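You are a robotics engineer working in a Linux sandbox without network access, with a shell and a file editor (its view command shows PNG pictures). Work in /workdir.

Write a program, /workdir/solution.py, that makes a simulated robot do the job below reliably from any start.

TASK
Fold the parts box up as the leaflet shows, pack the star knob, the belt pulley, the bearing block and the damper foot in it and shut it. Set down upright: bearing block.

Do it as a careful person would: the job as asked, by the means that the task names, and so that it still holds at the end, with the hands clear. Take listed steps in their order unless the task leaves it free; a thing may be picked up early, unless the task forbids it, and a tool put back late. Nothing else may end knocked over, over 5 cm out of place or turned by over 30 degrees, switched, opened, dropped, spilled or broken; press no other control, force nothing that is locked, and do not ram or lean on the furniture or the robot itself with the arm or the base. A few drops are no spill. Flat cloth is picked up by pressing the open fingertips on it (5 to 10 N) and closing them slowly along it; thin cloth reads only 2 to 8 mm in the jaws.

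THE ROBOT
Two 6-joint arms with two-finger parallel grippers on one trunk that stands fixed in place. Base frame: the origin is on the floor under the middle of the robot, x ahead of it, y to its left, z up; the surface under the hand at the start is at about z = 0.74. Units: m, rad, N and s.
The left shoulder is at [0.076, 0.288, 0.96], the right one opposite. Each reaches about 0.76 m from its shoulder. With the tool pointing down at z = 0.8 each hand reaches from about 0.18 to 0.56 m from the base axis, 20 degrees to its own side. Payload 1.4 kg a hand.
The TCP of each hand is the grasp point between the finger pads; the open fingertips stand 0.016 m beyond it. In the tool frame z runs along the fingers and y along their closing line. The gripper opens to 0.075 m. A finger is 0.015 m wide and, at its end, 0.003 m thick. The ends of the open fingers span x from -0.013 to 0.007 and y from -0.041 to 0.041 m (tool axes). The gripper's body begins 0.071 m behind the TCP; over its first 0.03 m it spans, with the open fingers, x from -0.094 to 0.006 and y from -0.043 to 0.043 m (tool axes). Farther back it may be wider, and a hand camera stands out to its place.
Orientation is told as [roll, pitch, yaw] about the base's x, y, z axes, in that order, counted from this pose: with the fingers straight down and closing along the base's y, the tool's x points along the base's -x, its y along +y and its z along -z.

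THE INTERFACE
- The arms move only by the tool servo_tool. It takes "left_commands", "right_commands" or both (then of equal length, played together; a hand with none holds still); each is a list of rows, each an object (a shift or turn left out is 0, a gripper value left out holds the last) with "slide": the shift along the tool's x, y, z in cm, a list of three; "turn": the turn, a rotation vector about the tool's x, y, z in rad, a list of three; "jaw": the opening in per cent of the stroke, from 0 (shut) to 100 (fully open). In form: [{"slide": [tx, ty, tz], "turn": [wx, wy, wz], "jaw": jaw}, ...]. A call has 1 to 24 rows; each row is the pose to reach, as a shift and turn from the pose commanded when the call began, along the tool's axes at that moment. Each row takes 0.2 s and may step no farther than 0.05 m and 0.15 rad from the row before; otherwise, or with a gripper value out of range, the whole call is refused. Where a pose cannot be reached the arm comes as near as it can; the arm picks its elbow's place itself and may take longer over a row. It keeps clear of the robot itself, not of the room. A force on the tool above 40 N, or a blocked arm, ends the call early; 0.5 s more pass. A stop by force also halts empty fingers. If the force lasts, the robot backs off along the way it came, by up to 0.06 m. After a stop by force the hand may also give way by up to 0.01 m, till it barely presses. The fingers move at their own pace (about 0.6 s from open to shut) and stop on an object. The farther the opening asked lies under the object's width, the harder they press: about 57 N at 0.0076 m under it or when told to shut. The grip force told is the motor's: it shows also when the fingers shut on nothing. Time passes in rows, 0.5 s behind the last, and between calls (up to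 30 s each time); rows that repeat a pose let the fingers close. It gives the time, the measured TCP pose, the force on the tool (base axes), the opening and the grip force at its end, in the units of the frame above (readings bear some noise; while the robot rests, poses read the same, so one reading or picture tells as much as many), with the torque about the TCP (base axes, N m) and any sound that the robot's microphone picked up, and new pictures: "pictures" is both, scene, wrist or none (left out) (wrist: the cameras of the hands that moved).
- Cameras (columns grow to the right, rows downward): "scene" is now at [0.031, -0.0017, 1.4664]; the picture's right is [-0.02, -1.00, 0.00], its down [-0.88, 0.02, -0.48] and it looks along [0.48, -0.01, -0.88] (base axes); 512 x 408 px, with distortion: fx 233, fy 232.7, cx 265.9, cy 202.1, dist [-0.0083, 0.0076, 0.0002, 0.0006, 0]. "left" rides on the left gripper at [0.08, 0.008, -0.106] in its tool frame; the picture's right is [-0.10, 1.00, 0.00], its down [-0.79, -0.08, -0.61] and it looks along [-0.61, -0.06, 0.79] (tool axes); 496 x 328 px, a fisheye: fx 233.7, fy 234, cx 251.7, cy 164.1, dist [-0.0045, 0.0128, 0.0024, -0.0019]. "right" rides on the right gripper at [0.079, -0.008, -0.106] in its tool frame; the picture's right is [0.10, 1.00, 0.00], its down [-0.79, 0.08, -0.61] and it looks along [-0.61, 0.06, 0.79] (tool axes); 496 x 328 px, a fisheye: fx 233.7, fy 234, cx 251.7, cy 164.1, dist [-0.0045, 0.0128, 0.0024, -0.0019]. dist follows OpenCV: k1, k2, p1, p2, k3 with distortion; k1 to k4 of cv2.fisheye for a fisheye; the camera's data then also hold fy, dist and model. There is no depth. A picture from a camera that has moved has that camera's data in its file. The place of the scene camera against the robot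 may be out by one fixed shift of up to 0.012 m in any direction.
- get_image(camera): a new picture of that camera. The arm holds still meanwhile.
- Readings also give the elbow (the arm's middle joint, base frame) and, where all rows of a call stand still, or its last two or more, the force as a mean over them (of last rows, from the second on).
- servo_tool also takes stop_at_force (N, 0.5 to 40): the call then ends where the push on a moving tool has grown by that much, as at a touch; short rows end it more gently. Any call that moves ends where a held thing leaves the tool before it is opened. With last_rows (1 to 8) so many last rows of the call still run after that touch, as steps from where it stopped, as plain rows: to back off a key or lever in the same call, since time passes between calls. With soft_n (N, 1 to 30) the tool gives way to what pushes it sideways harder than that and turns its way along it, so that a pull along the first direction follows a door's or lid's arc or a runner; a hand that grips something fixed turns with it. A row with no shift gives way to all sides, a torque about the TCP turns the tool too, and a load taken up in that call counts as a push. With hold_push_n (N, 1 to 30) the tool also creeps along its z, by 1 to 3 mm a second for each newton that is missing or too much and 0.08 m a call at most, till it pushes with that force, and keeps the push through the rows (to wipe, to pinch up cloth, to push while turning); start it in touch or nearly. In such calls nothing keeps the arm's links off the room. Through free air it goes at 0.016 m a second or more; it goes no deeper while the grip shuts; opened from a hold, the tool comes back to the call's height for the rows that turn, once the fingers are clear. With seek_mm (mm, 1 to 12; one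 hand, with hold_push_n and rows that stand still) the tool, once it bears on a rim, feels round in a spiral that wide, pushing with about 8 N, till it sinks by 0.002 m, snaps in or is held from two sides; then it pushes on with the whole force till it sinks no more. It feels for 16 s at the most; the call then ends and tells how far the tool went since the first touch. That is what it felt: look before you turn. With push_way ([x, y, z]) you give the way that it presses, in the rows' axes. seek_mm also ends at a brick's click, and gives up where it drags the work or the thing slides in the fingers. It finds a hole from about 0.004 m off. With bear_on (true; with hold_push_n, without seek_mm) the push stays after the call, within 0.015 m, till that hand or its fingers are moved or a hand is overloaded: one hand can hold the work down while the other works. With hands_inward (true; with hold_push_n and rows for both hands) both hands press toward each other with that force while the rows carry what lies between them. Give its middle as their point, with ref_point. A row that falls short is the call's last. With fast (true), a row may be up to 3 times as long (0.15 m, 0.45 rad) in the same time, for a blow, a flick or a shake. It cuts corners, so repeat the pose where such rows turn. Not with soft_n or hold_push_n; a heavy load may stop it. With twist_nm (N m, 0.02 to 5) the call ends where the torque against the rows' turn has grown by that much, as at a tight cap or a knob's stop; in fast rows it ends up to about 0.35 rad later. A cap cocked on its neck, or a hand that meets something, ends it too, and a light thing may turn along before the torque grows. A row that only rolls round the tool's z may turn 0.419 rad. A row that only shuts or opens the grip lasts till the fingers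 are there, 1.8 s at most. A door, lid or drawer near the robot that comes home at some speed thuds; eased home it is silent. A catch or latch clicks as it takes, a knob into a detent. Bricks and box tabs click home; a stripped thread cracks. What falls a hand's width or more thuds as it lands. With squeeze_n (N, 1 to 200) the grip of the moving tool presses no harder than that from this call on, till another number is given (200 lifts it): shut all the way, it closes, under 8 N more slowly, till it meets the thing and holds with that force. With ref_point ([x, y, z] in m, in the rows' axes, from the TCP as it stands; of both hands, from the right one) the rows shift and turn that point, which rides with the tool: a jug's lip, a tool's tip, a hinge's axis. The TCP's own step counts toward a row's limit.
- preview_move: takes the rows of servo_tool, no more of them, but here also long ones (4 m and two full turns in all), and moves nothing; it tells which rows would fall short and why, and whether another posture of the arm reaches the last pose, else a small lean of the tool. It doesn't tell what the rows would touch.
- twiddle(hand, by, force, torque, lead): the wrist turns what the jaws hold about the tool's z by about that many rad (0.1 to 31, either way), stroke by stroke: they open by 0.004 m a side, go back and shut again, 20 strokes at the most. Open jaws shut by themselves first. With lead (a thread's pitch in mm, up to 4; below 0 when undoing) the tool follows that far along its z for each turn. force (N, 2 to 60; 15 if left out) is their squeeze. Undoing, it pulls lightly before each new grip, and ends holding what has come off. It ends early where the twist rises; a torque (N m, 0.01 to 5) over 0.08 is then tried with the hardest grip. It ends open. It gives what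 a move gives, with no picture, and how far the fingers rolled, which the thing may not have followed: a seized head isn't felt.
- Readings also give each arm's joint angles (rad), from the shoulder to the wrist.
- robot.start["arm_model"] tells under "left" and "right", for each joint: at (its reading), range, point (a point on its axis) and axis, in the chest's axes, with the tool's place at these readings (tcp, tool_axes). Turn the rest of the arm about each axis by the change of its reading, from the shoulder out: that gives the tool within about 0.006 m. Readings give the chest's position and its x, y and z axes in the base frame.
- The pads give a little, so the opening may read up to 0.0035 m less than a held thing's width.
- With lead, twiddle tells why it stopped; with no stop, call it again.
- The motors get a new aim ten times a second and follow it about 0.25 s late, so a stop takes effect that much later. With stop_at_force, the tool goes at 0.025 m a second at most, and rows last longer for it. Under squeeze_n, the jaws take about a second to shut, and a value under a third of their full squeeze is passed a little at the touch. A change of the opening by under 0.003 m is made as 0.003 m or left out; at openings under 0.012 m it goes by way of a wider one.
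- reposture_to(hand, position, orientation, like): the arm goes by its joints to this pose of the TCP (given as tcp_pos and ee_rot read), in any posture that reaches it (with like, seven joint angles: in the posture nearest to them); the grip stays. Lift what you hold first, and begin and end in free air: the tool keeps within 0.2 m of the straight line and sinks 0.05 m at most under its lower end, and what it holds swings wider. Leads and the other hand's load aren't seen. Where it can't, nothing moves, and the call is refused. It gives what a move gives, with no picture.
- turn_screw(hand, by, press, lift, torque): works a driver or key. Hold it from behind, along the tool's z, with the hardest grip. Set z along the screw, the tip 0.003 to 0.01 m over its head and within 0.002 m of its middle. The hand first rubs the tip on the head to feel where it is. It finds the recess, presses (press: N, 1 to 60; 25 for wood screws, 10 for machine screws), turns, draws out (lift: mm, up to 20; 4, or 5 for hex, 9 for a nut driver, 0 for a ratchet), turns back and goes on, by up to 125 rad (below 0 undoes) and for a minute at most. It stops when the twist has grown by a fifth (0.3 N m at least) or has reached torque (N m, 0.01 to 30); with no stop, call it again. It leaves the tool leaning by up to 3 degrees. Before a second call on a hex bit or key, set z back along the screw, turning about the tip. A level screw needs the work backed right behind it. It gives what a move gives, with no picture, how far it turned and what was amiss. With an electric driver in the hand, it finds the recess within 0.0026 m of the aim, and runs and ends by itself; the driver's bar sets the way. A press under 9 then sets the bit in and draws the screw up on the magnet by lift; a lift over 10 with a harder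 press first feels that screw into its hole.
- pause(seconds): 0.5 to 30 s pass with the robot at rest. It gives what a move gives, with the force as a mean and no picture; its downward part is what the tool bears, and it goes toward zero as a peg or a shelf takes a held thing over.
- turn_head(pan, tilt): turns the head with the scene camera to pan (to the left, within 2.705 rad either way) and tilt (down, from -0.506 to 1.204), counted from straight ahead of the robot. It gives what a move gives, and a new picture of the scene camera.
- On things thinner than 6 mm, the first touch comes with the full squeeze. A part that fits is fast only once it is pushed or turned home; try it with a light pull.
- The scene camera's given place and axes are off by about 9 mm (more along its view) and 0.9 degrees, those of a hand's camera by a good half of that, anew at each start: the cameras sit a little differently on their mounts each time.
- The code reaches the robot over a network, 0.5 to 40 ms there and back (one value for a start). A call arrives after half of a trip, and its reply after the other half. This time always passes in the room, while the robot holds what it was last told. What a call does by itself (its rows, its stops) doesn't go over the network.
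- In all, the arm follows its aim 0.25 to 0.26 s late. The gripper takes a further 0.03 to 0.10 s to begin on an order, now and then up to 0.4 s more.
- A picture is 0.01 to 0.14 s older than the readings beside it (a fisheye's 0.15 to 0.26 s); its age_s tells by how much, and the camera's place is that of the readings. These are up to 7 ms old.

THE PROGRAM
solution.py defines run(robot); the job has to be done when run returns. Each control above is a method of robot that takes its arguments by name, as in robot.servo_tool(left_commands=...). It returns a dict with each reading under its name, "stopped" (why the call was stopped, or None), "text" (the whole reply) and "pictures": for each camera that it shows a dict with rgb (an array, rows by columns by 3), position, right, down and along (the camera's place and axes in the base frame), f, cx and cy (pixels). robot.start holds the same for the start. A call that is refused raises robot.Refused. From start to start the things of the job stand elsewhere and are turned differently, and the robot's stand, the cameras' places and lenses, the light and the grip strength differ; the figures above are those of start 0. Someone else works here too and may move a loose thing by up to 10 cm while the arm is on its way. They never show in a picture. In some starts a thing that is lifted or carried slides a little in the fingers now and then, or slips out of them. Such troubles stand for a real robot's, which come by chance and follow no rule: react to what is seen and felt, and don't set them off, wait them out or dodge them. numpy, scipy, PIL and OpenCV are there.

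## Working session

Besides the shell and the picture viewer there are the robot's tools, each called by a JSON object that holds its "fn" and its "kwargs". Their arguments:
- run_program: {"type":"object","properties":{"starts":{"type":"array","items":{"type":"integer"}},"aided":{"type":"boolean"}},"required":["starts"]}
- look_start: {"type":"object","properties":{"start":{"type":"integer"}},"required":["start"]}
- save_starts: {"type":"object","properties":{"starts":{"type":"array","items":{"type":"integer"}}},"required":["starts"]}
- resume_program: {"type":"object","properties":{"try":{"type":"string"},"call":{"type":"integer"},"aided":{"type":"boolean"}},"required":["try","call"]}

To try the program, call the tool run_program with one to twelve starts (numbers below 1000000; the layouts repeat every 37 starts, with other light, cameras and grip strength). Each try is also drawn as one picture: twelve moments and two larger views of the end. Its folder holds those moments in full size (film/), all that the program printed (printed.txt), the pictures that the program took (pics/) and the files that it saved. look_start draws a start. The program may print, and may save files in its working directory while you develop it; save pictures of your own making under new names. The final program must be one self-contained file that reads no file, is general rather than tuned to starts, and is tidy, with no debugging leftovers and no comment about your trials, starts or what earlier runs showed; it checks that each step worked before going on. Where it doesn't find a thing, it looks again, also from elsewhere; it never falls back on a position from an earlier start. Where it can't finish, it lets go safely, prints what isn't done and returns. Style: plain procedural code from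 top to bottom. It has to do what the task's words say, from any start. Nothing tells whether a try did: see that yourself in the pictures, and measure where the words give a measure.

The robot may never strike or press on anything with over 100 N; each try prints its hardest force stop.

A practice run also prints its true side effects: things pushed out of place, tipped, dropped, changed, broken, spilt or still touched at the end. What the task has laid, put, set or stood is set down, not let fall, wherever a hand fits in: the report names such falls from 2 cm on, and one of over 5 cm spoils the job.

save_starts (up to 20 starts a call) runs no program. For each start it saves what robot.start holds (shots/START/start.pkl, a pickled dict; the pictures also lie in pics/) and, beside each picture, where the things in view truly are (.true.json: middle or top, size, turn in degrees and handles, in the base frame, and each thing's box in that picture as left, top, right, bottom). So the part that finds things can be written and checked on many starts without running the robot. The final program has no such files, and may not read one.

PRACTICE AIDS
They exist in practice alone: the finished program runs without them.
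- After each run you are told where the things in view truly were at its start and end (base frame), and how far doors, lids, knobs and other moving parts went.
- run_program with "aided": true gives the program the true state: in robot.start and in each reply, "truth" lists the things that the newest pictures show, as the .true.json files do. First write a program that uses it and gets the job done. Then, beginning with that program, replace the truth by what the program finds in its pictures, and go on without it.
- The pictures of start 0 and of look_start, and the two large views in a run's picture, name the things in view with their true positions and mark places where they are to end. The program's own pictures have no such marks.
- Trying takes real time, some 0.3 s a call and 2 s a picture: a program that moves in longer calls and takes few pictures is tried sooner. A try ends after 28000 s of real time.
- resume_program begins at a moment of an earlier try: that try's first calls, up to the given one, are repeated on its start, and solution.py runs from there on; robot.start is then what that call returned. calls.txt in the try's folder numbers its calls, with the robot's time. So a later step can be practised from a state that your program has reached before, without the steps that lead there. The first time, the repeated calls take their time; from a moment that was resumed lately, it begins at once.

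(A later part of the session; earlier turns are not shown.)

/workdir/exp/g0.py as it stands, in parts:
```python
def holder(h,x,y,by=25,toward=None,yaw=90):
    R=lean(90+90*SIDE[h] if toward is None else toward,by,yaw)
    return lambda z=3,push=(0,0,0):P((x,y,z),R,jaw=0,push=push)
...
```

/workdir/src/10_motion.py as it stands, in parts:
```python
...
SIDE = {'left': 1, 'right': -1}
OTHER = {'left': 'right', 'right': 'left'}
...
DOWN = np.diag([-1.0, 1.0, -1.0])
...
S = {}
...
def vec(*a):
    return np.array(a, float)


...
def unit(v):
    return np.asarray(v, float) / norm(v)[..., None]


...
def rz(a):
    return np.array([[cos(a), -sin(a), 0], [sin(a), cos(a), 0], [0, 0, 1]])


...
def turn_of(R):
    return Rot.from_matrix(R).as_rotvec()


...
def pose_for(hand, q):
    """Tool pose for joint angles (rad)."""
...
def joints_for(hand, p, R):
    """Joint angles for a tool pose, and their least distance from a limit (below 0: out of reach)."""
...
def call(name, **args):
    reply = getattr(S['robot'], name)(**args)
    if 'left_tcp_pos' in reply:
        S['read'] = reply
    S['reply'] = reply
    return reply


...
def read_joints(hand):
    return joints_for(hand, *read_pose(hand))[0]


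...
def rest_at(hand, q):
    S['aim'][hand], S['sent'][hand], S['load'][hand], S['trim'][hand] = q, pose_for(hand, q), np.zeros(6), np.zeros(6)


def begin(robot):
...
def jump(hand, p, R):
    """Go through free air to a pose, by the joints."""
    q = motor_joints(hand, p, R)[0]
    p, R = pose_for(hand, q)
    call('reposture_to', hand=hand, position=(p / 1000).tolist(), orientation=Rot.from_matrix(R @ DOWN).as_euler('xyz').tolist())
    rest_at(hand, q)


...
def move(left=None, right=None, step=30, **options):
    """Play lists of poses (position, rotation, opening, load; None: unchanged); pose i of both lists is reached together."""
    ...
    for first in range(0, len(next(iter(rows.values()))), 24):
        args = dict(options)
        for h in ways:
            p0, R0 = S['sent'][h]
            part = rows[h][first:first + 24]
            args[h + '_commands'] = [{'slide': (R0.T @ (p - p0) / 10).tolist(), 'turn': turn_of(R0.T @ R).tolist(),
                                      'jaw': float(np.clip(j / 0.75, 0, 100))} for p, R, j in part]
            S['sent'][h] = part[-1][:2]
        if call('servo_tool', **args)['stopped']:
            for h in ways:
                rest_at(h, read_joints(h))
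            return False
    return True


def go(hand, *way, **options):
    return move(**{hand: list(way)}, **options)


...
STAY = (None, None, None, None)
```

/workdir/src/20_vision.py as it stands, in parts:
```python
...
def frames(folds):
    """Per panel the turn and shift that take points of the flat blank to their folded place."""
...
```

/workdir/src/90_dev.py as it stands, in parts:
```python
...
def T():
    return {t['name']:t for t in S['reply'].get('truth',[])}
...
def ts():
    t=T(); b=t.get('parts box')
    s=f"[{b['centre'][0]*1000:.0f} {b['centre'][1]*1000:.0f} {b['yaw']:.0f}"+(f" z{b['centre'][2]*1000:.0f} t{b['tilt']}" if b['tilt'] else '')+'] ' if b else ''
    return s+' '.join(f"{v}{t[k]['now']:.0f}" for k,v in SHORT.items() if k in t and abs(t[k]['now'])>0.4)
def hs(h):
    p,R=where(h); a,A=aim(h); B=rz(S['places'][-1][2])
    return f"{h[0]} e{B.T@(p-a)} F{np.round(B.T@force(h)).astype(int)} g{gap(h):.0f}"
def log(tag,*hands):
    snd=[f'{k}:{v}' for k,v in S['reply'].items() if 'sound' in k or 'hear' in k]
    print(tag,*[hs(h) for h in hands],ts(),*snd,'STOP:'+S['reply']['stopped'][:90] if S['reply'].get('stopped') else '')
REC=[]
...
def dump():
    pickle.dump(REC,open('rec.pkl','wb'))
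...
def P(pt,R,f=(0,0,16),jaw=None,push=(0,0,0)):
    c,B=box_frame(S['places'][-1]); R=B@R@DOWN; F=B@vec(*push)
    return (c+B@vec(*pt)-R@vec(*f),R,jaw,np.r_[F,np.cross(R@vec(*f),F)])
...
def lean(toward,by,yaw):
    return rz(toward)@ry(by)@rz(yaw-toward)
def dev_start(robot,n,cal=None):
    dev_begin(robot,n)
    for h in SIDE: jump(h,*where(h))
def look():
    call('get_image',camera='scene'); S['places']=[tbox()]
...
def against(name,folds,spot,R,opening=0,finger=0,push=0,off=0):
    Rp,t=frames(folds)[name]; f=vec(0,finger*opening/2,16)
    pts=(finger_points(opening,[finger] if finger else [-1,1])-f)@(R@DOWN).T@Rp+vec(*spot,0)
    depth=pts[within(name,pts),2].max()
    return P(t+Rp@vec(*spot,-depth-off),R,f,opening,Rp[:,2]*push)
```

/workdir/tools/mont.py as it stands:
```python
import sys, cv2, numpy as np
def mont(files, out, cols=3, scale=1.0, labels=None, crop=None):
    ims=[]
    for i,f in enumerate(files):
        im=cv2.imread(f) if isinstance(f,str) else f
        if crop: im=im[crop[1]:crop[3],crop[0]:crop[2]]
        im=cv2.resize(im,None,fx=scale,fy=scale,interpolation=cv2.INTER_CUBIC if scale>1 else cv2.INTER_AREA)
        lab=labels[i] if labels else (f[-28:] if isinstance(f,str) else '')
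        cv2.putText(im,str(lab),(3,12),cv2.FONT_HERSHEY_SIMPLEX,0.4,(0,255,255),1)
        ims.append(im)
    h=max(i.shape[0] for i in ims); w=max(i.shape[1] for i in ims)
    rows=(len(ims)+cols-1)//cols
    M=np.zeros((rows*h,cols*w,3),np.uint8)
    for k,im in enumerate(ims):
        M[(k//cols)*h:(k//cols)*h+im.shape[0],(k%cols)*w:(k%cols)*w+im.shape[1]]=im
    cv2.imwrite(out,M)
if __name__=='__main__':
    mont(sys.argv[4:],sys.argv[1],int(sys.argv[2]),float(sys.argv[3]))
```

```bash
cd /workdir; cat exp/g0.py exp/g1.py exp/h1.py; cat tools/b.sh
```

```text
def holder(h,x,y,by=25,toward=None,yaw=90):
    R=lean(90+90*SIDE[h] if toward is None else toward,by,yaw)
    return lambda z=3,push=(0,0,0):P((x,y,z),R,jaw=0,push=push)
def side(s):
    w,h=('right','left') if s>0 else ('left','right'); name=w+' side'
    hold=holder(h,-45*s,0,28)
    f=(0,-15*s,16); R=lean(90-90*s,5,90)
    at=lambda x,z,R,fx=0,fz=0:P((s*x,0,z),R,f,30,(s*fx,0,fz))
    def arc(a,r,R,N,t,back=0): return at(86.5-back+r*cos(a)+1.5*sin(a),1.5+r*sin(a)-1.5*cos(a),R,-N*cos(a)-t*sin(a),-N*sin(a)+t*cos(a))
    move(**{h:[hold(80),hold(8)],w:[at(135,80,R),at(135,8,R)]})
    go(h,hold(),hold(push=(0,0,-22)),step=10)
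    for N in (18,22,26):
        go(w,at(135,8,R),at(135,0,R),at(135,0,R,0,-6),at(128,0,R,-10,-6),step=5)
        move(**{h:[hold(push=(s*N*.6,0,-28))],w:[at(128,0,R,-N,-5),*[arc(a,43,R,N,min(3,a*.3),1.5) for a in (3,12,20,28)],STAY,STAY,STAY]},step=4,pictures='wrist'); log('lift',w)
        move(**{h:[hold(push=(0,0,-22))],w:[arc(24,43,R,0,0),at(140,20,R)]},pictures='wrist'); log('free',w)
        if ang(name)>4.5: break
    R2=lean(90-90*s,35,90)
    go(w,at(140,6,R2),step=15)
    go(w,at(136,1.7,R2,0,-4),at(124,1.7,R2,-6,-3),arc(15,38,R2,3,2),arc(30,36,R2,2,3),step=5)
    go(w,*[arc(a,33,R2,0,5) for a in range(45,141,5)],step=10,pictures='wrist'); log('over',w)
    call('pause',seconds=6)
    go(w,*[arc(a,33,R2,0,0) for a in range(140,65,-10)],at(125,70,R2),step=10)
    go(h,hold(),hold(80)); look(); log('side done')
def ear(s,e,top=150):
    w,h=('right','left') if s>0 else ('left','right'); name=w+(' front ear' if e<0 else ' back ear')
    hold=holder(h,-40*s,-25*e,28)
    def arc(a,push=1,off=0,up=0):
        t=np.clip((a-50)/40,0,1)
        R=lean(90-s*(90+20+a*.3),30-8*t,90-35*s)
        p=against(name,{w+' side':82,name:a},(s*(96+20*t),e*(68.2+48-10*t)),R,push=push*1.0,off=off)
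        return (p[0]+[0,0,up],*p[1:])
    move(**{h:[hold(80),hold(8)],w:[arc(0,0,12,70),arc(0,0,12)]})
    go(h,hold(),hold(push=(0,0,-15)),step=10)
    for a0,a1 in ((0,30),(35,60),(65,90),(95,120),(125,top)):
        go(w,*[arc(a) for a in range(a0,a1+1,5)],step=10,pictures='wrist'); log(a1,w)
    call('pause',seconds=6)
    go(w,*[arc(a,0) for a in range(top,70,-15)],arc(70,0,0,60),step=15)
    go(h,hold(),hold(80)); look(); log('ear done')
def run(robot):
    dev_start(robot,32); look()
    w,h='left','right'
    hold=holder(h,45,30,30,yaw=160)
    R=lean(-90,6,0); f=(0,-15,16)
    at=lambda y,z,fy=0,fz=0:P((-15,y,z),R,f,30,(0,fy,fz))
    move(**{h:[hold(80),hold(8)],w:[at(-170,80),at(-170,8)]})
    go(h,hold(),hold(push=(0,0,-25)),step=10)
    go(w,at(-169,0),at(-169,0,0,-5),at(-161,0,9,-5),at(-161,0,12,-3),step=5,pictures='wrist'); log('in',w,h)
    go(w,at(-161,3,12,0),at(-161,8,10,0),step=3,pictures='wrist'); log('up',w)
    go(w,at(-158,20,6,0),step=3,pictures='wrist'); log('up',w)
    go(w,at(-150,35,3,0),step=3,pictures='wrist'); log('up',w)
    call('pause',seconds=3)
    go(w,at(-155,20),at(-175,15),step=5,pictures='wrist'); log('free',w)
    R=lean(-90,15,0)
    def fw(a,r=35,push=4): return against('front',{'front':a},(-15,-71.6-r),R,60,-1,push)
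    go(w,P((-15,-175,5),R,(0,-30,16),60),P((-15,-150,8),R,(0,-30,16)),step=8,pictures='wrist'); log('under',w)
    for y,z in ((-135,25),(-115,35),(-95,35),(-73,35)):
        go(w,P((-15,y,z),R,(0,-30,16),push=(0,3,0)),step=8,pictures='wrist'); log((y,z),w)
def rows_to(h,poses):
    p0,R0=S['sent'][h]
    return [{'slide':(R0.T@(p-p0)/10).tolist(),'turn':turn_of(R0.T@R).tolist(),'jaw':j/.75} for p,R,j in poses]
def run(robot):
    begin(robot)
    jump('right',vec(330,-150,850),DOWN); jump('left',vec(330,150,850),DOWN)
    r=robot.preview_move(left_commands=rows_to('left',[(vec(330,150-12*i,850),DOWN,75) for i in range(1,25)]))
    print({k:v for k,v in r.items() if k!='pictures'})
    go('left',(vec(330,-100,850),None,None,None))
    print(S['reply']['text']); print(where('left')[0])
    go('left',(vec(330,150,850),None,None,None))
    print(S['reply']['text'][:300]); print(where('left')[0])
#!/bin/bash
cd /workdir; f=""; for x in "$@"; do f="$f exp/$x.py"; done; cat src/*.py $f > solution.py; python -m py_compile solution.py
```

```bash
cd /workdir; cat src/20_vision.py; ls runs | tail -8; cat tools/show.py
```

```text
# ---------------------------------------------------------------- the box
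# Box frame: origin on the table under the middle of the floor, X to the box's right, Y toward the lid.

def make_panels():
    """name: (parent, point on the hinge, way the panel runs from it, outline starting and ending at the hinge)."""
    panels = {
        'floor': (None, (0, 0), (0, 1), [(-86.5, -71.6), (86.5, -71.6), (86.5, 71.6), (-86.5, 71.6)]),
        'front': ('floor', (0, -71.6), (0, -1), [(-86.8, -71.6), (-86.8, -114.7), (86.8, -114.7), (86.8, -71.6)]),
        'rim': ('front', (0, -114.7), (0, -1), [(-83, -114.7), (-83, -121.5), (83, -121.5), (83, -114.7)]),
        'inner': ('rim', (0, -121.5), (0, -1), [(-83, -121.5), (-82, -162), (-66, -162), (-64, -165), (-32, -165), (-30, -162),
                                                (30, -162), (32, -165), (64, -165), (66, -162), (82, -162), (83, -121.5)]),
        'back': ('floor', (0, 71.6), (0, 1), [(86.5, 71.6), (86.5, 114.8), (-86.5, 114.8), (-86.5, 71.6)]),
        'lid': ('back', (0, 114.8), (0, 1), [(81.7, 114.8), (81.7, 247.1), (-81.7, 247.1), (-81.7, 114.8)]),
        'flap': ('lid', (0, 247.1), (0, 1), [(77, 247.1), (65.5, 282), (-65.5, 282), (-77, 247.1)]),
    }
    right = {
        'side': ('floor', (86.5, 0), (1, 0), [(86.5, -68.2), (129.5, -68.2), (129.5, 68.2), (86.5, 68.2)]),
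        'front ear': ('side', (108, -68.2), (0, -1), [(90.3, -68.2), (90.3, -123.5), (118, -123.5), (127.5, -104), (127.5, -68.2)]),
        'back ear': ('side', (108, 68.2), (0, 1), [(127.5, 68.2), (127.5, 100), (118, 118), (90.3, 118), (90.3, 68.2)]),
        'wing': ('lid', (81.7, 180), (1, 0), [(81.7, 122), (94, 127), (106, 141), (116.5, 160), (116.5, 226), (81.7, 241)]),
    }
    for word, s in (('right ', 1), ('left ', -1)):
        for name, (parent, at, way, outline) in right.items():
            panels[word + name] = (word + parent if parent == 'side' else parent, (s * at[0], at[1]), (s * way[0], way[1]),
                                   [(s * x, y) for x, y in outline][::s])
    return panels


PANELS = make_panels()
UP = vec(0, 0, 1)


def frames(folds):
    """Per panel the turn and shift that take points of the flat blank to their folded place."""
    out = {}
    for name, (parent, at, way, _) in PANELS.items():
        R, t = out.get(parent, (np.eye(3), np.zeros(3)))
        own, pivot = turn(np.cross(vec(*way, 0), UP) * np.radians(folds.get(name, 0))), vec(*at, 1.5)
        out[name] = R @ own, t + R @ (pivot - own @ pivot)
    return out


def make_marks():
    """Short pieces of the dark lines on the blank: (panel, kind, middle, direction, half length)."""
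    lines = []
    for name, (parent, at, way, outline) in PANELS.items():
        hinges = [(vec(*p[1]), vec(*p[2])) for p in PANELS.values() if p[0] == name]
        if parent:
            a, b = vec(*outline[0], 3), vec(*outline[-1], 3)
            if name not in ('rim', 'inner'):
                lines.append((name, 'crease', a + unit(b - a) * 6, b - unit(b - a) * 6))
            for a, b in zip(np.array(outline[:-1]), np.array(outline[1:])):
                if norm(b - a) > 12 and not any(abs((a - h) @ w) + abs((b - h) @ w) < 0.1 for h, w in hinges):
                    lines.append((name, 'edge', vec(*a, 1.5), vec(*b, 1.5)))
    for s in (1, -1):
        lines.append(('floor', 'slot', vec(33 * s, -64.6, 2.2), vec(64 * s, -64.6, 2.2)))
    marks = []
    for name, kind, a, b in lines:
        n = max(1, round(norm(b - a) / 16))
        marks += [(name, kind, a + (b - a) * (i + 0.5) / n, unit(b - a), norm(b - a) / n / 2) for i in range(n)]
    return [np.array(column) for column in zip(*marks)]


MARKS = make_marks()


def hidden(points, eye, placed):
    """Which points lie behind some panel, seen from the eye."""
    out = np.zeros(len(points), bool)
    for name, (R, t) in placed.items():
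        a, e = (points - t) @ R, (eye - t) @ R
        outline = np.array(PANELS[name][3], float)
        way = unit(np.roll(outline, -1, 0) - outline)
        if name == 'inner':
            outline, way = outline[[0, 1, 10, 11]], unit(outline[[1, 10, 11, 0]] - outline[[0, 1, 10, 11]])
        for face in (0.0, 3.0):
            share = (face - a[:, 2]) / (e[2] - a[:, 2] + 1e-9)
            hit = (a + (e - a) * share[:, None])[:, None, :2] - outline
            within = (way[:, 0] * hit[..., 1] - way[:, 1] * hit[..., 0] > -1).all(1)
            out |= within & (share * norm(e - a) > 5) & (share < 1)
    return out


def visible_marks(folds, eye, skip=()):
    """The marks to be expected from the eye: their numbers, middles and directions."""
    placed = frames(folds)
    names, kinds, middle, way, _ = MARKS
    R, t = np.array([placed[n][0] for n in names]), np.array([placed[n][1] for n in names])
    m, d, up = np.einsum('nij,nj->ni', R, middle) + t, np.einsum('nij,nj->ni', R, way), R[:, :, 2]
    look = unit(eye - m)
    flat = np.array([abs(folds.get(n, 0)) < 12 for n in names])
    good = np.where(kinds == 'edge', (np.cross(d, up) * look).sum(1) > 0.22, flat & ((up * look).sum(1) > 0.3))
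    good &= ~hidden(m, eye, placed) & ~np.isin(names, list(skip)) & (abs((d * look).sum(1)) < 0.93)
    return np.nonzero(good)[0], m[good], d[good]


# ---------------------------------------------------------------- cameras

def camera_of(pic):
    return pic['position'] * 1000, np.stack([pic['right'], pic['down'], pic['along']], 1)


def project(pic, cam, points):
    q = (points - cam[0]) @ cam[1]
    x, y, z, k = q[..., 0], q[..., 1], q[..., 2], pic['dist']
    if pic['model'] == 'fisheye':
        r = np.hypot(x, y) + 1e-9
        t = np.arctan2(r, z)
        t2 = np.minimum(t * t, 2.5)
        d = t * (1 + t2 * (k[0] + t2 * (k[1] + t2 * (k[2] + t2 * k[3])))) / r
        a, b = x * d, y * d
    else:
        x, y = x / np.maximum(z, 1), y / np.maximum(z, 1)
        r2 = np.minimum(x * x + y * y, 4)
        d = 1 + r2 * (k[0] + r2 * (k[1] + r2 * k[4]))
        a = x * d + 2 * k[2] * x * y + k[3] * (r2 + 2 * x * x)
        b = y * d + k[2] * (r2 + 2 * y * y) + 2 * k[3] * x * y
    return np.stack([pic['f'] * a + pic['cx'], pic['fy'] * b + pic['cy']], -1)


def sample(image, uv, how=cv2.INTER_LINEAR):
    flat = uv.reshape(uv.shape[0], -1, 2).astype(np.float32)
    return cv2.remap(image, flat[..., 0], flat[..., 1], how).reshape(uv.shape[:-1] + image.shape[2:])


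def prepare(pic):
    """Add the log brightness and a mask of what may be card or table (not gripper, robot or lens rim)."""
    if 'light' not in pic:
        rgb = pic['rgb'].astype(np.float32)
        soft = cv2.GaussianBlur(rgb, (0, 0), 0.8)
        level = np.percentile(soft[..., 0], 75)
        warm = (soft[..., 0] - soft[..., 2] > 0.16 * soft[..., 0]) & (soft[..., 0] > 0.3 * level)
        warm = cv2.morphologyEx(warm.astype(np.uint8), cv2.MORPH_CLOSE, cv2.getStructuringElement(cv2.MORPH_ELLIPSE, (9, 9)))
        pic['light'] = np.log(np.maximum(rgb.mean(2), 0.25 * level))
        pic['free'] = cv2.erode(warm, np.ones((3, 3), np.uint8), borderValue=0)
    return pic


def find_marks(pic, cam, folds, reach, skip=()):
    """Search across each expected mark, up to reach mm, for a dark line. Gives numbers, picture points and normals."""
    ids, m, d = visible_marks(folds, cam[0], skip)
    centre = project(pic, cam, m)
    inside = sample(pic['free'], centre[None], cv2.INTER_NEAREST)[0] > 0 if len(ids) else np.zeros(0, bool)
    ids, m, d, centre = ids[inside], m[inside], d[inside], centre[inside]
    if not len(ids):
        return ids, centre, centre, 0
    along = project(pic, cam, m[:, None] + d[:, None] * (MARKS[4][ids, None] * np.linspace(-0.9, 0.9, 11))[..., None])
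    normal = unit((along[:, -1] - along[:, 0])[:, ::-1] * [-1, 1])
    pixel = np.clip(pic['f'] / norm(m - cam[0]), 0.55, 2.0)
    steps = np.arange(-2 * reach - 12, 2 * reach + 13) / 2
    uv = along[:, None] + steps[None, :, None, None] * (normal * pixel[:, None])[:, None, None]
    profile = sample(pic['light'], uv).mean(2)
    free = cv2.erode(sample(pic['free'], uv, cv2.INTER_NEAREST).min(2), np.ones((1, 13), np.uint8))
    ridge = gaussian_filter1d(profile, 3.0, axis=1, order=2, mode='nearest') * 9
    crease = (MARKS[1][ids] == 'crease')[:, None]
    slope = abs(gaussian_filter1d(profile, 3.0, axis=1, order=1, mode='nearest')) * 3
    worth = np.where(crease, np.minimum(ridge, 0.07 - ridge), ridge - 0.012) - 0.4 * slope
    peak = (ridge > np.roll(ridge, 1, 1)) & (ridge >= np.roll(ridge, -1, 1)) & (free > 0) & (abs(steps) <= reach)
    worth = np.where(peak, worth * np.exp(-0.5 * (steps / reach) ** 2), 0)
    i, j = np.arange(len(ids)), np.clip(worth.argmax(1), 1, len(steps) - 2)
    a, b, c = ridge[i, j - 1], ridge[i, j], ridge[i, j + 1]
    offset = steps[j] + 0.25 * (a - c) / np.minimum(a - 2 * b + c, -1e-9)
    good = worth[i, j] > 0.004
    return ids[good], (centre + normal * (offset * pixel)[:, None])[good], normal[good], len(ids)


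def mark_places(folds, ids):
    placed, out = frames(folds), np.zeros((len(ids), 3))
    for name in set(MARKS[0][ids]):
        own = MARKS[0][ids] == name
        out[own] = MARKS[2][ids[own]] @ placed[name][0].T + placed[name][1]
    return out


def top_view_ridges(pic, cam, xs, ys):
    """The picture laid onto the card's plane: second derivatives of the brightness (xx, xy, yy) and where they are valid."""
    X, Y = np.meshgrid(xs, ys)
    uv = project(pic, cam, np.stack([X, Y, 0 * X + 2.5], -1))
    light = cv2.GaussianBlur(sample(pic['light'], uv), (0, 0), 1.0)
    free = cv2.erode(sample(pic['free'], uv, cv2.INTER_NEAREST), np.ones((5, 5), np.uint8))
    return [cv2.Sobel(light, cv2.CV_32F, i, 2 - i) * free / 4 for i in (2, 1, 0)], free


def shift_search(pic, cam, folds, spread):
    """A camera place, within spread mm and a few degrees of cam, from which the flat marks lie on dark lines."""
    ids, m, d = visible_marks(folds, cam[0])
    low = m[:, 2] < 4
    ids, m, d = ids[low], m[low], d[low]
    n, best = int(spread / 2), (-1, cam)
    xs, ys = np.arange(-140 - 2 * n, 141 + 2 * n, 2.0), np.arange(-170 - 2 * n, 291 + 2 * n, 2.0)
    templates = np.zeros((2, 231, 141), np.float32)
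    for mid, way, half in zip(m, d, MARKS[4][ids]):
        if abs(way[:2]).max() > 0.99:
            a, b = [tuple(np.round((mid[:2] + way[:2] * half * s + [140, 170]) / 2).astype(int)) for s in (1, -1)]
            cv2.line(templates[int(abs(way[0]) > 0.5)], a, b, 1, 1)
    templates = [cv2.GaussianBlur(t, (0, 0), 1.2) for t in templates]
    for yaw in np.arange(-4, 5) * spread / 25:
        for scale in 1 + np.arange(-2, 3) * spread / 1500:
            tried = rz(yaw) @ cam[0] * [1, 1, scale], rz(yaw) @ cam[1]
            (xx, _, yy), _ = top_view_ridges(pic, tried, xs, ys)
            ridges = cv2.blur(xx, (1, 7)), cv2.blur(yy, (7, 1))
            score = sum(cv2.matchTemplate(np.clip(r, -0.004, 0.016), t, cv2.TM_CCORR) for r, t in zip(ridges, templates))
            row, column = np.unravel_index(score.argmax(), score.shape)
            if score.max() > best[0]:
                best = score.max(), (tried[0] - vec(column - n, row - n, 0) * 2, tried[1])
    return best[1]


def fit_view(pic, cam, folds, reach, slack, loose=(), skip=()):
    """Fit the camera's place in the box frame, and the loose folds, to the dark lines in a picture.

    slack is how far (mm, degrees) cam may be off. Gives a dict with the camera, the folds and how well they are known.
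    """
    prepare(pic)
    pivot = cam[0] + cam[1][:, 2] * 150
    scale = vec(*[slack[0]] * 3, *[slack[1]] * 3, *[10] * len(loose))

    def unpack(x):
        R = turn(np.radians(x[3:6]))
        return (pivot + R @ (cam[0] - pivot) + x[:3], R @ cam[1]), {**folds, **{n: folds.get(n, 0) + a for n, a in zip(loose, x[6:])}}

    x = np.zeros(len(scale))
    for far in [r for r in (12, 10, 8, 6, 5, 4, 3, 3, 2) if r <= reach]:
        ids, uv, normal, expected = find_marks(pic, *unpack(x), far, skip)
        if len(ids) < 6:
            return {'cam': cam, 'folds': folds, 'count': 0, 'share': 0, 'seen': {}}
        noise = max(1, far / 3) * np.hypot(0.25, 0.35 * pic['f'] / norm(mark_places(folds, ids) - cam[0]))
        fixed = mark_places(folds, ids)

        def misses(x):
            c, f = unpack(x)
            return ((project(pic, c, mark_places(f, ids) if loose else fixed) - uv) * normal).sum(1) / noise

        for _ in range(4):
            e = misses(x)
            J = np.stack([(misses(x + step) - e) / 0.01 for step in np.eye(len(x)) * 0.01], 1)
            w = 1 / (1 + e * e / 2)
            info = J.T @ (J * w[:, None])
            x = x - np.linalg.solve(info + np.diag(scale ** -2), J.T @ (w * e) + x / scale ** 2)
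    agree = abs(misses(x)) < 2
    c, f = unpack(x)
    cov = np.linalg.inv(info + np.diag((scale * 10) ** -2))
    return {'cam': c, 'folds': f, 'pivot': pivot + x[:3], 'cov': cov[:6, :6], 'count': int(agree.sum()), 'share': agree.sum() / expected,
            'seen': {n: int((MARKS[0][ids[agree]] == n).sum()) for n in PANELS}}
020_start27
021_start27
022_start27
023_start32
024_start32
025_start32
026_start32
027_start32
import sys,glob,os; sys.path.insert(0,'/workdir/tools')
from mont import *
# show.py run cam i,j,k [cols scale crop]
run=sorted(glob.glob(f'/workdir/runs/{sys.argv[1]}*'))[-1] if sys.argv[1]!='last' else max(glob.glob('/workdir/runs/*'),key=lambda d:int(os.path.basename(d).split('_')[0]))
fs=sorted(glob.glob(f'{run}/pics/*{sys.argv[2]}.png'),key=lambda f:int(os.path.basename(f).split('_')[0]))
print(run,len(fs))
if ':' in sys.argv[3]: fs=eval(f'fs[{sys.argv[3]}]')
else: fs=[fs[int(i)] for i in sys.argv[3].split(',')]
cols=int(sys.argv[4]) if len(sys.argv)>4 else 3; sc=float(sys.argv[5]) if len(sys.argv)>5 else 1
crop=[int(v) for v in sys.argv[6].split(',')] if len(sys.argv)>6 else None
mont([cv2.imread(f) if 'scene' in f else cv2.imread(f)[::-1,::-1].copy() for f in fs],'/workdir/v/a.png',cols,sc,labels=[os.path.basename(f) for f in fs],crop=crop)
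```

View /workdir/start0/pics/000_scene.png

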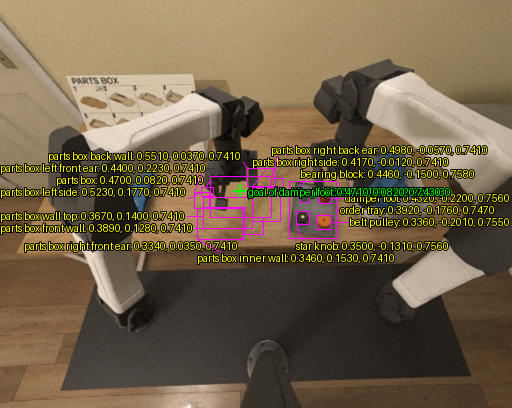

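```bash
cd /workdir; grep -h "out of reach" runs/027*/printed.txt | head -3 | cut -c1-400
python - <<'E'
s=open('src/10_motion.py').read()
s=s.replace("""        if call('servo_tool', **args)['stopped']:
            for h in ways:
                rest_at(h, read_joints(h))
            return False
    return True
""","""        reply = call('servo_tool', **args)
        halted = [h for h in ways if reply['stopped'] or h + ' hand out of reach' in reply['text']]
        for h in halted:
            rest_at(h, read_joints(h))
        if halted:
            return False
    return True
""")
open('src/10_motion.py','w').write(s)
s=open('src/90_dev.py').read()
s=s.replace("""    print(tag,*[hs(h) for h in hands],ts(),*snd,""","""    i=S['reply'].get('text','').find('out of reach')
    if i>=0: snd.append('SHORT:'+S['reply']['text'][i-12:i+200])
    print(tag,*[hs(h) for h in hands],ts(),*snd,""")
open('src/90_dev.py','w').write(s)
E
cat > exp/g1.py <<'E'
def chain(f,r,i,s=41.5,under=-1.5):
    R,t=frames({'front':f,'rim':r,'inner':i})['inner']
    return (t+R@vec(0,-121.5-s,-under))[1:]
def front_lift(N=15,X=20):
    w,h='right','left'
    hold=holder(h,-40,35,35,toward=150,yaw=0)
    R=lean(-90,6,180); f=(0,15,16)
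    at=lambda y,z,fy=0,fz=0:P((X,y,z),R,f,30,(0,fy,fz))
    move(**{h:[hold(80),hold(8)],w:[at(-170,80),at(-170,8)]}); log('pre',w,h)
    go(h,hold(),hold(push=(0,0,-25)),step=10)
    go(w,at(-169,0),at(-169,0,0,-5),at(-161,0,9,-5),step=5)
    way=[at(-161,0,N,-3)]
    for a in (2,5,10,15,20):
        y,z=chain(a,a*.55,a*.5)
        way.append(at(y+1,z-1.5,N*(1-a/60),1))
    move(**{h:[hold(push=(0,-N*.6,-28))],w:way+[STAY]*2},step=4,pictures='wrist'); log('up',w,h)
    call('pause',seconds=3); 
    move(**{h:[hold(push=(0,0,-22))],w:[at(y-4,z-10),at(-175,25)]},step=8,pictures='wrist'); log('free',w)
def front_roll(X=10):
    w,h='right','left'
    R=lean(-90,10,180); g=30
    def on(f,r,i,s,push=2,off=0): return against('inner',{'front':f,'rim':r,'inner':i},(X,-121.5-s),R,g,-1,push,off)
    go(w,P((X,-172,8),R,(0,-15,16),g),step=15)
    for k in ((12,6,5,30,0),(25,14,12,25),(45,22,18,22),(70,30,24,21),(90,38,30,20),(92,45,45,20)):
        go(w,on(*k),step=6,pictures='wrist'); log(k,w)
def run(robot):
    dev_start(robot,32); look()
    front_lift(); front_roll()
E
tools/b.sh g0 g1
```

```text
left hand out of reach, approached as far as the arm can: row 6 (row 6: the arm would meet the other arm; short by 0.008 m and 0.0 rad)
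```

{"fn": "resume_program", "kwargs": {"try": "025_start32", "call": 51, "aided": true}}

```text
start 32: the program ran to its end; ended at 139 s after 17 calls; force stops 0; side effects: order box is still touched; picture: runs/028_start32/film.png
truly, at the start (base frame, m): parts box middle [0.428, 0.115, 0.741], turned -88.0 degrees; star knob middle [0.292, -0.097, 0.756], turned -109.0 degrees; parts box inside top [0.43, 0.115, 0.743], turned -88.0 degrees; belt pulley middle [0.269, -0.165, 0.755], turned -109.0 degrees; bearing block middle [0.385, -0.129, 0.758], turned -19.0 degrees; damper foot middle [0.362, -0.197, 0.756], turned -109.0 degrees; order tray middle [0.328, -0.147, 0.747], turned -109.0 degrees; parts box wall top middle [0.31, 0.111, 0.741], turned to -0.0 degrees (shut 90.0, open 0.0); parts box front wall middle [0.335, 0.112, 0.741], turned to -0.0 degrees (shut 90.0, open 0.0); parts box inner wall middle [0.285, 0.111, 0.741], turned to 0.0 degrees (shut 90.0, open 0.0); parts box right front ear middle [0.336, 0.004, 0.741], turned to -0.0 degrees (shut 90.0, open 0.0); parts box left front ear middle [0.33, 0.22, 0.741], turned to -0.0 degrees (shut 90.0, open 0.0); parts box right side middle [0.431, 0.007, 0.741], turned to 0.0 degrees (shut 90.0, open 0.0); parts box left side middle [0.425, 0.223, 0.741], turned to 0.0 degrees (shut 90.0, open 0.0); parts box back wall middle [0.521, 0.117, 0.741], turned to -0.0 degrees (shut 90.0, open 0.0); parts box right back ear middle [0.523, 0.009, 0.741], turned to 0.0 degrees (shut 90.0, open 0.0)
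truly, at the end (base frame, m): parts box middle [0.452, 0.118, 0.741], turned -88.0 degrees; star knob middle [0.292, -0.097, 0.756], turned -109.0 degrees; parts box inside top [0.454, 0.118, 0.743], turned -88.0 degrees; parts box left side middle [0.449, 0.208, 0.763], turned to 79.0 degrees (shut 90.0, open 0.0); parts box inner wall middle [0.31, 0.113, 0.743], turned to 1.3 degrees (shut 90.0, open 0.0); parts box left front ear middle [0.381, 0.179, 0.768], turned to 87.0 degrees (shut 90.0, open 0.0); parts box wall top middle [0.334, 0.113, 0.742], turned to 1.1 degrees (shut 90.0, open 0.0); parts box left back ear middle [0.542, 0.212, 0.762], turned to -1.3 degrees (shut 90.0, open 0.0); parts box front wall middle [0.359, 0.114, 0.742], turned to 0.3 degrees (shut 90.0, open 0.0); parts box back wall middle [0.546, 0.121, 0.741], turned to 0.0 degrees (shut 90.0, open 0.0); parts box right front ear middle [0.386, 0.051, 0.768], turned to 89.2 degrees (shut 90.0, open 0.0); parts box right side middle [0.456, 0.027, 0.763], turned to 78.9 degrees (shut 90.0, open 0.0); parts box right back ear middle [0.548, 0.03, 0.762], turned to -1.3 degrees (shut 90.0, open 0.0); parts box left lid wing middle [0.633, 0.222, 0.742], turned to 0.0 degrees (shut 90.0, open 0.0); parts box lid middle [0.634, 0.124, 0.742], turned to -0.0 degrees (shut 90.0, open 0.0); parts box right lid wing middle [0.64, 0.026, 0.742], turned to 0.0 degrees (shut 90.0, open 0.0)
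truly, parts that move: parts box wall top turns from 90 (shut) to 0 (open) degrees: -0 at the start, -0 to 1.1 on the way, 1.1 at the end; parts box front wall turns from 90 (shut) to 0 (open) degrees: -0 at the start, -0 to 0.3 on the way, 0.3 at the end; parts box inner wall turns from 90 (shut) to 0 (open) degrees: 0 at the start, 0 to 1.3 on the way, 1.3 at the end; parts box right front ear turns from 90 (shut) to 0 (open) degrees: -0 at the start, -0 to 89.6 on the way, 89.2 at the end; parts box left front ear turns from 90 (shut) to 0 (open) degrees: -0 at the start, -0 to 87.4 on the way, 87 at the end; parts box right side turns from 90 (shut) to 0 (open) degrees: 0 at the start, 0 to 79 on the way, 78.9 at the end; parts box left side turns from 90 (shut) to 0 (open) degrees: 0 at the start, 0 to 79.1 on the way, 79 at the end; parts box back wall turns from 90 (shut) to 0 (open) degrees: -0 at the start, -0 to -0 on the way, 0 at the end
e r e[0. 0. 0.] F[ 2  0 -1] g31 l e[-0.  -0.3 71.5] F[ 0 -3  0] g0 [427 115 -88] RS79 LS79 RFE90 LFE87 RBE-1 LBE-1 SHORT:
right hand out of reach, approached as far as the arm can: row 18 (row 18: the arm would meet the other arm; short by 0.003 m and 0.087 rad)
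left joints allow a turn about the tool's z of: [0.698, 0.0]
right joi 
up r e[0. 0. 0.] F[-1  0 -1] g31 l e[-10.4 -17.8  -5.3] F[-4  6 29] g0 [453 118 -88] RS79 LS79 RFE89 LFE87 RBE-1 LBE-1 WT1 IW1 SHORT:
right hand out of reach, approached as far as the arm can: row 8 (row 8: the arm would meet the other arm; short by 0.003 m and 0.0 rad)
left joints allow a turn about the tool's z of: [0.524, 0.0]
right joints  
free r e[0. 0. 0.] F[0 0 0] g31 [453 118 -88] RS79 LS79 RFE89 LFE87 RBE-1 LBE-1 WT1 IW1 SHORT:
right hand out of reach, approached as far as the arm can: row 1 (row 1: the arm would meet the other arm; short by 0.007 m and 0.035 rad)
left joints allow a turn about the tool's z of: [0.524, 0.0]
right joint 
(12, 6, 5, 30, 0) r e[ 2.9 -4.5 18.8] F[ 1 -4 26] g31 [453 118 -88] RS79 LS79 RFE89 LFE87 RBE-1 LBE-1 WT1 IW1 
(25, 14, 12, 25) r e[-1.5  4.3  4.1] F[ 1 -1 -2] g31 [453 118 -88] RS79 LS79 RFE89 LFE87 RBE-1 LBE-1 WT1 IW1 
(45, 22, 18, 22) r e[0. 0. 0.] F[ 2 -1 -1] g31 [452 118 -88] RS79 LS79 RFE89 LFE87 RBE-1 LBE-1 WT1 IW1 SHORT:
right hand out of reach, approached as far as the arm can: row 2 (row 2: the arm would meet the other arm; short by 0.007 m and 0.0 rad)
right joints allow a turn about the tool's z of: [0.0, -0.524]
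chest posit 
(70, 30, 24, 21) r e[0. 0. 0.] F[-3  1  0] g31 [452 118 -88] RS79 LS79 RFE89 LFE87 RBE-1 LBE-1 WT1 IW1 SHORT:
right hand out of reach, approached as far as the arm can: row 2 (row 2: the arm would meet the other arm; short by 0.005 m and 0.0 rad)
right joints allow a turn about the tool's z of: [0.0, -0.524]
chest posit 
(90, 38, 30, 20) r e[0. 0. 0.] F[0 0 0] g31 [452 118 -88] RS79 LS79 RFE89 LFE87 RBE-1 LBE-1 WT1 IW1 SHORT:
right hand out of reach, approached as far as the arm can: row 1 (row 1: the arm would meet the other arm; short by 0.005 m and 0.017 rad)
right joints allow a turn about the tool's z of: [0.0, -0.524]
chest pos 
(92, 45, 45, 20) r e[0. 0. 0.] F[-1  1  0] g31 [452 118 -88] RS79 LS79 RFE89 LFE87 RBE-1 LBE-1 WT1 IW1 SHORT:
right hand out of reach, approached as far as the arm can: row 1 (row 1: the arm would meet the other arm; short by 0.006 m and 0.017 rad)
right joints allow a turn about the tool's z of: [0.0, -0.524]
chest pos
```

View /workdir/runs/028_start32/film.png

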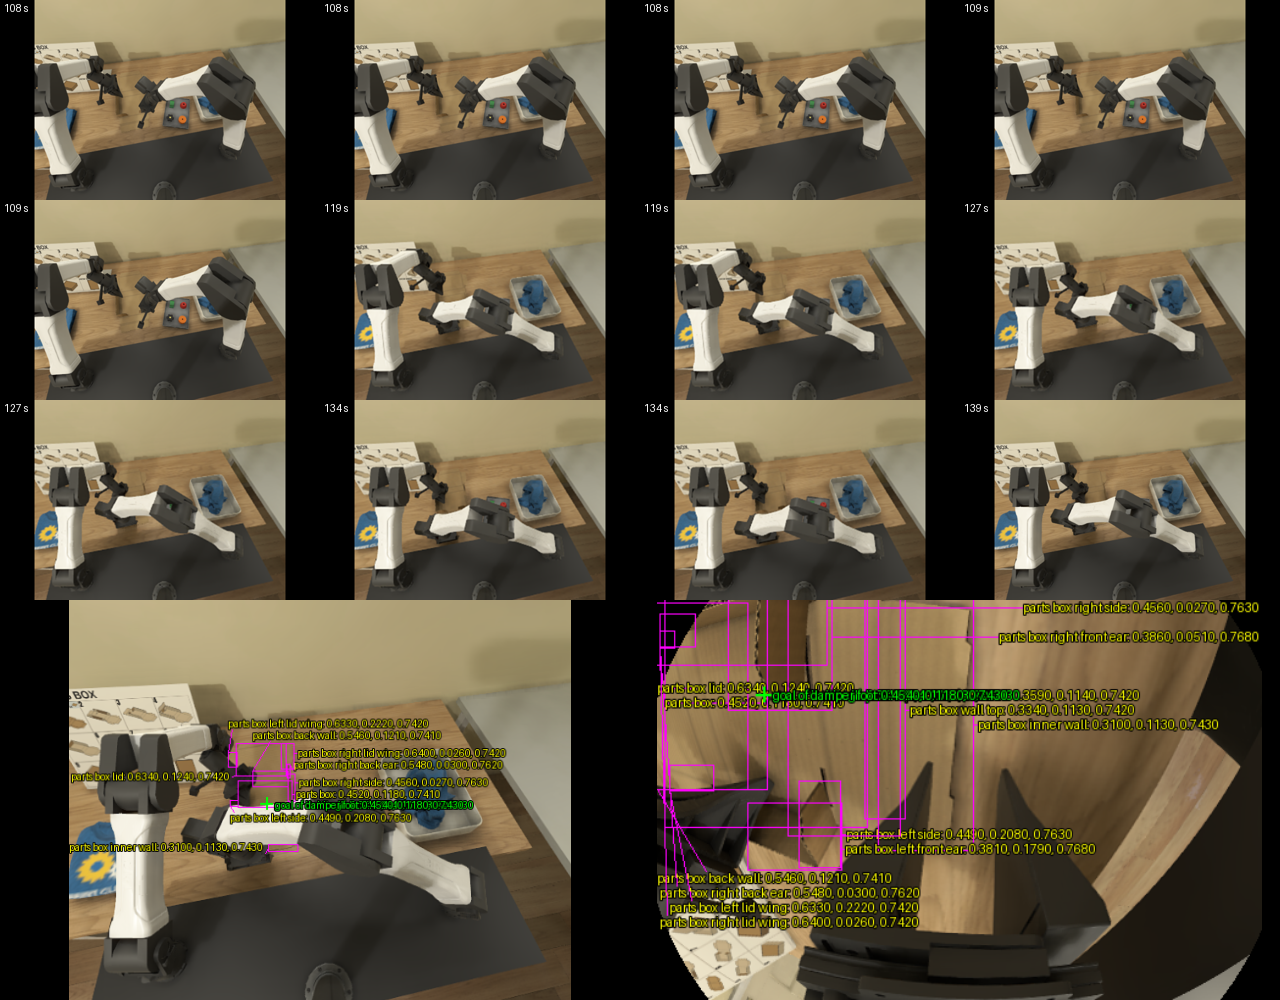

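```bash
cd /workdir
cat > exp/h1.py <<'E'
def rows_to(h,poses):
    p0,R0=S['sent'][h]
    return [{'slide':(R0.T@(p-p0)/10).tolist(),'turn':turn_of(R0.T@R).tolist(),'jaw':j/.75} for p,R,j in poses]
def run(robot):
    import time
    begin(robot)
    jump('right',vec(330,-250,900),DOWN); jump('left',vec(330,250,900),DOWN)
    t=time.time()
    r=robot.preview_move(left_commands=rows_to('left',[(vec(400,100,800),DOWN,0),(vec(400,100,800),DOWN,0)]),right_commands=rows_to('right',[(vec(400,-200,800),DOWN,0),(vec(400,100,800),DOWN,0)]))
    print({k:v for k,v in r.items() if k not in('pictures','text')},time.time()-t)
    r=robot.preview_move(right_commands=rows_to('right',[(vec(330,-50,800),DOWN,0),(vec(50,-50,800),DOWN,0)]))
    print({k:v for k,v in r.items() if k not in('pictures','text')},time.time()-t)
    r=robot.preview_move(right_commands=rows_to('right',[(vec(330,-50,800),DOWN,0),(vec(330,-50,600),DOWN,0)]))
    print({k:v for k,v in r.items() if k not in('pictures','text')},time.time()-t)
E
tools/b.sh h1
```

```text
(no output)
```

{"fn": "run_program", "kwargs": {"starts": [32]}}

```text
start 32: the program ran to its end; ended at 2 s after 5 calls; force stops 0; side effects: none; picture: runs/029_start32/film.png
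truly, at the start (base frame, m): parts box middle [0.428, 0.115, 0.741], turned -88.0 degrees; star knob middle [0.292, -0.097, 0.756], turned -109.0 degrees; parts box inside top [0.43, 0.115, 0.743], turned -88.0 degrees; belt pulley middle [0.269, -0.165, 0.755], turned -109.0 degrees; bearing block middle [0.385, -0.129, 0.758], turned -19.0 degrees; damper foot middle [0.362, -0.197, 0.756], turned -109.0 degrees; order tray middle [0.328, -0.147, 0.747], turned -109.0 degrees; parts box wall top middle [0.31, 0.111, 0.741], turned to -0.0 degrees (shut 90.0, open 0.0); parts box front wall middle [0.335, 0.112, 0.741], turned to -0.0 degrees (shut 90.0, open 0.0); parts box inner wall middle [0.285, 0.111, 0.741], turned to 0.0 degrees (shut 90.0, open 0.0); parts box right front ear middle [0.336, 0.004, 0.741], turned to -0.0 degrees (shut 90.0, open 0.0); parts box left front ear middle [0.33, 0.22, 0.741], turned to -0.0 degrees (shut 90.0, open 0.0); parts box right side middle [0.431, 0.007, 0.741], turned to 0.0 degrees (shut 90.0, open 0.0); parts box left side middle [0.425, 0.223, 0.741], turned to 0.0 degrees (shut 90.0, open 0.0); parts box back wall middle [0.521, 0.117, 0.741], turned to -0.0 degrees (shut 90.0, open 0.0); parts box right back ear middle [0.523, 0.009, 0.741], turned to 0.0 degrees (shut 90.0, open 0.0)
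truly, at the end (base frame, m): parts box middle [0.428, 0.115, 0.741], turned -88.0 degrees; star knob middle [0.292, -0.097, 0.756], turned -109.0 degrees; parts box inside top [0.43, 0.115, 0.743], turned -88.0 degrees; belt pulley middle [0.269, -0.165, 0.755], turned -109.0 degrees; bearing block middle [0.385, -0.129, 0.758], turned -19.0 degrees; damper foot middle [0.362, -0.197, 0.756], turned -109.0 degrees; parts box left front ear middle [0.33, 0.22, 0.741], turned to -0.0 degrees (shut 90.0, open 0.0); parts box left side middle [0.425, 0.223, 0.741], turned to 0.0 degrees (shut 90.0, open 0.0); order tray middle [0.328, -0.147, 0.747], turned -109.0 degrees; blue t-shirt middle [0.388, -0.399, 0.777], its own corners (two of the hem, then the upper outer ends) [[0.364, -0.428, 0.745], [0.375, -0.369, 0.745], [0.358, -0.31, 0.745], [0.434, -0.445, 0.745]], the middle of its top edge [0.402, -0.372, 0.804], 19% lying open; shirt basket middle [0.38, -0.39, 0.77], turned -90.0 degrees; parts box front wall middle [0.335, 0.112, 0.741], turned to -0.0 degrees (shut 90.0, open 0.0); parts box wall top middle [0.31, 0.111, 0.741], turned to -0.0 degrees (shut 90.0, open 0.0); parts box inner wall middle [0.285, 0.111, 0.741], turned to 0.0 degrees (shut 90.0, open 0.0); parts box left back ear middle [0.518, 0.225, 0.741], turned to 0.0 degrees (shut 90.0, open 0.0); parts box back wall middle [0.521, 0.117, 0.741], turned to -0.0 degrees (shut 90.0, open 0.0)
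truly, parts that move: parts box wall top turns from 90 (shut) to 0 (open) degrees: -0 at the start, -0 to -0 on the way, -0 at the end; parts box front wall turns from 90 (shut) to 0 (open) degrees: -0 at the start, -0 to -0 on the way, -0 at the end; parts box inner wall turns from 90 (shut) to 0 (open) degrees: 0 at the start, 0 to 0 on the way, 0 at the end; parts box right front ear turns from 90 (shut) to 0 (open) degrees: -0 at the start, -0 to -0 on the way, -0 at the end; parts box left front ear turns from 90 (shut) to 0 (open) degrees: -0 at the start, -0 to -0 on the way, -0 at the end; parts box right side turns from 90 (shut) to 0 (open) degrees: 0 at the start, 0 to 0 on the way, 0 at the end; parts box left side turns from 90 (shut) to 0 (open) degrees: 0 at the start, 0 to 0 on the way, 0 at the end; parts box back wall turns from 90 (shut) to 0 (open) degrees: -0 at the start, -0 to -0 on the way, -0 at the end
{'stopped': None, 'right hand would fall short': 'row 2 (row 2: the arm would meet the other arm; short by 0.143 m and 0.0 rad; no clear posture reaches the last pose from here; it does with the tool turned by [0.262, 0.0, 0.0] rad about the base axes)'} 0.11169672012329102
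{'stopped': None, 'right hand would fall short': "row 2 (row 2: the arm would meet the robot's body; short by 0.121 m and 0.0 rad; no clear posture reaches the last pose from here)"} 0.21082448959350586
{'stopped': None, 'every row is in reach': ''} 0.27583742141723633
```

```bash
cd /workdir; cat > exp/h2.py <<'E'
import re
def rows_to(h,poses):
    p0,R0=S['sent'][h]
    return [{'slide':(R0.T@(p-p0)/10).tolist(),'turn':turn_of(R0.T@R).tolist(),'jaw':j/.75} for p,R,j in poses]
def run(robot):
    begin(robot)
    jump('right',vec(330,-300,900),rz(90)@DOWN); jump('left',vec(330,300,900),rz(-90)@DOWN)
    rng=np.random.default_rng(0); out=[]
    def rand(h,c):
        while True:
            p=c+rng.uniform(-1,1,3)*[130,130,60]
            R=lean(rng.uniform(0,360),rng.uniform(0,1)**1.3*65,rng.uniform(0,360))@DOWN
            if joints_for(h,p,R)[1]>0.08: return p,R
    def path(h,p,R,j):
        q0=joints_for(h,*S['sent'][h])[0]; q=joints_for(h,p,R)[0]
        return [(*pose_for(h,q0+(q-q0)*t),j) for t in (1/3,2/3,1)]
    while len(out)<3500:
        body=len(out)%5==0
        h=['left','right'][rng.integers(2)]; o=OTHER[h]; s=SIDE[h]
        c=vec(rng.uniform(330,450),rng.uniform(-50,200),820)
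        if body: c=vec(180,rng.uniform(-100,250),830)
        a=rand(h,c); b=rand(o,c) if not body else (vec(400,-s*450,900),rz(s*60)@DOWN)
        d=vec(rng.uniform(-1,.6),s*rng.uniform(0.1,1),rng.uniform(-.1,.4)) if not body else vec(1,rng.uniform(-.3,.3),rng.uniform(-.3,.6))
        d=unit(d)*250
        if min(joints_for(h,a[0]+d*t,a[1])[1] for t in (.25,.5,.75,1))<0.05: continue
        j,k=rng.choice([0,75],2)
        try:
            r=robot.preview_move(**{h+'_commands':rows_to(h,path(h,a[0]+d,a[1],j)+[(*a,j)]),o+'_commands':rows_to(o,path(o,*b,k)+[(*b,k)])})
        except robot.Refused as e: continue
        out.append((h,a,d,b,j,k,{k:v for k,v in r.items() if 'short' in k}))
    pickle.dump(out,open('clear.pkl','wb'))
E
tools/b.sh h2
```

```text
(no output)
```

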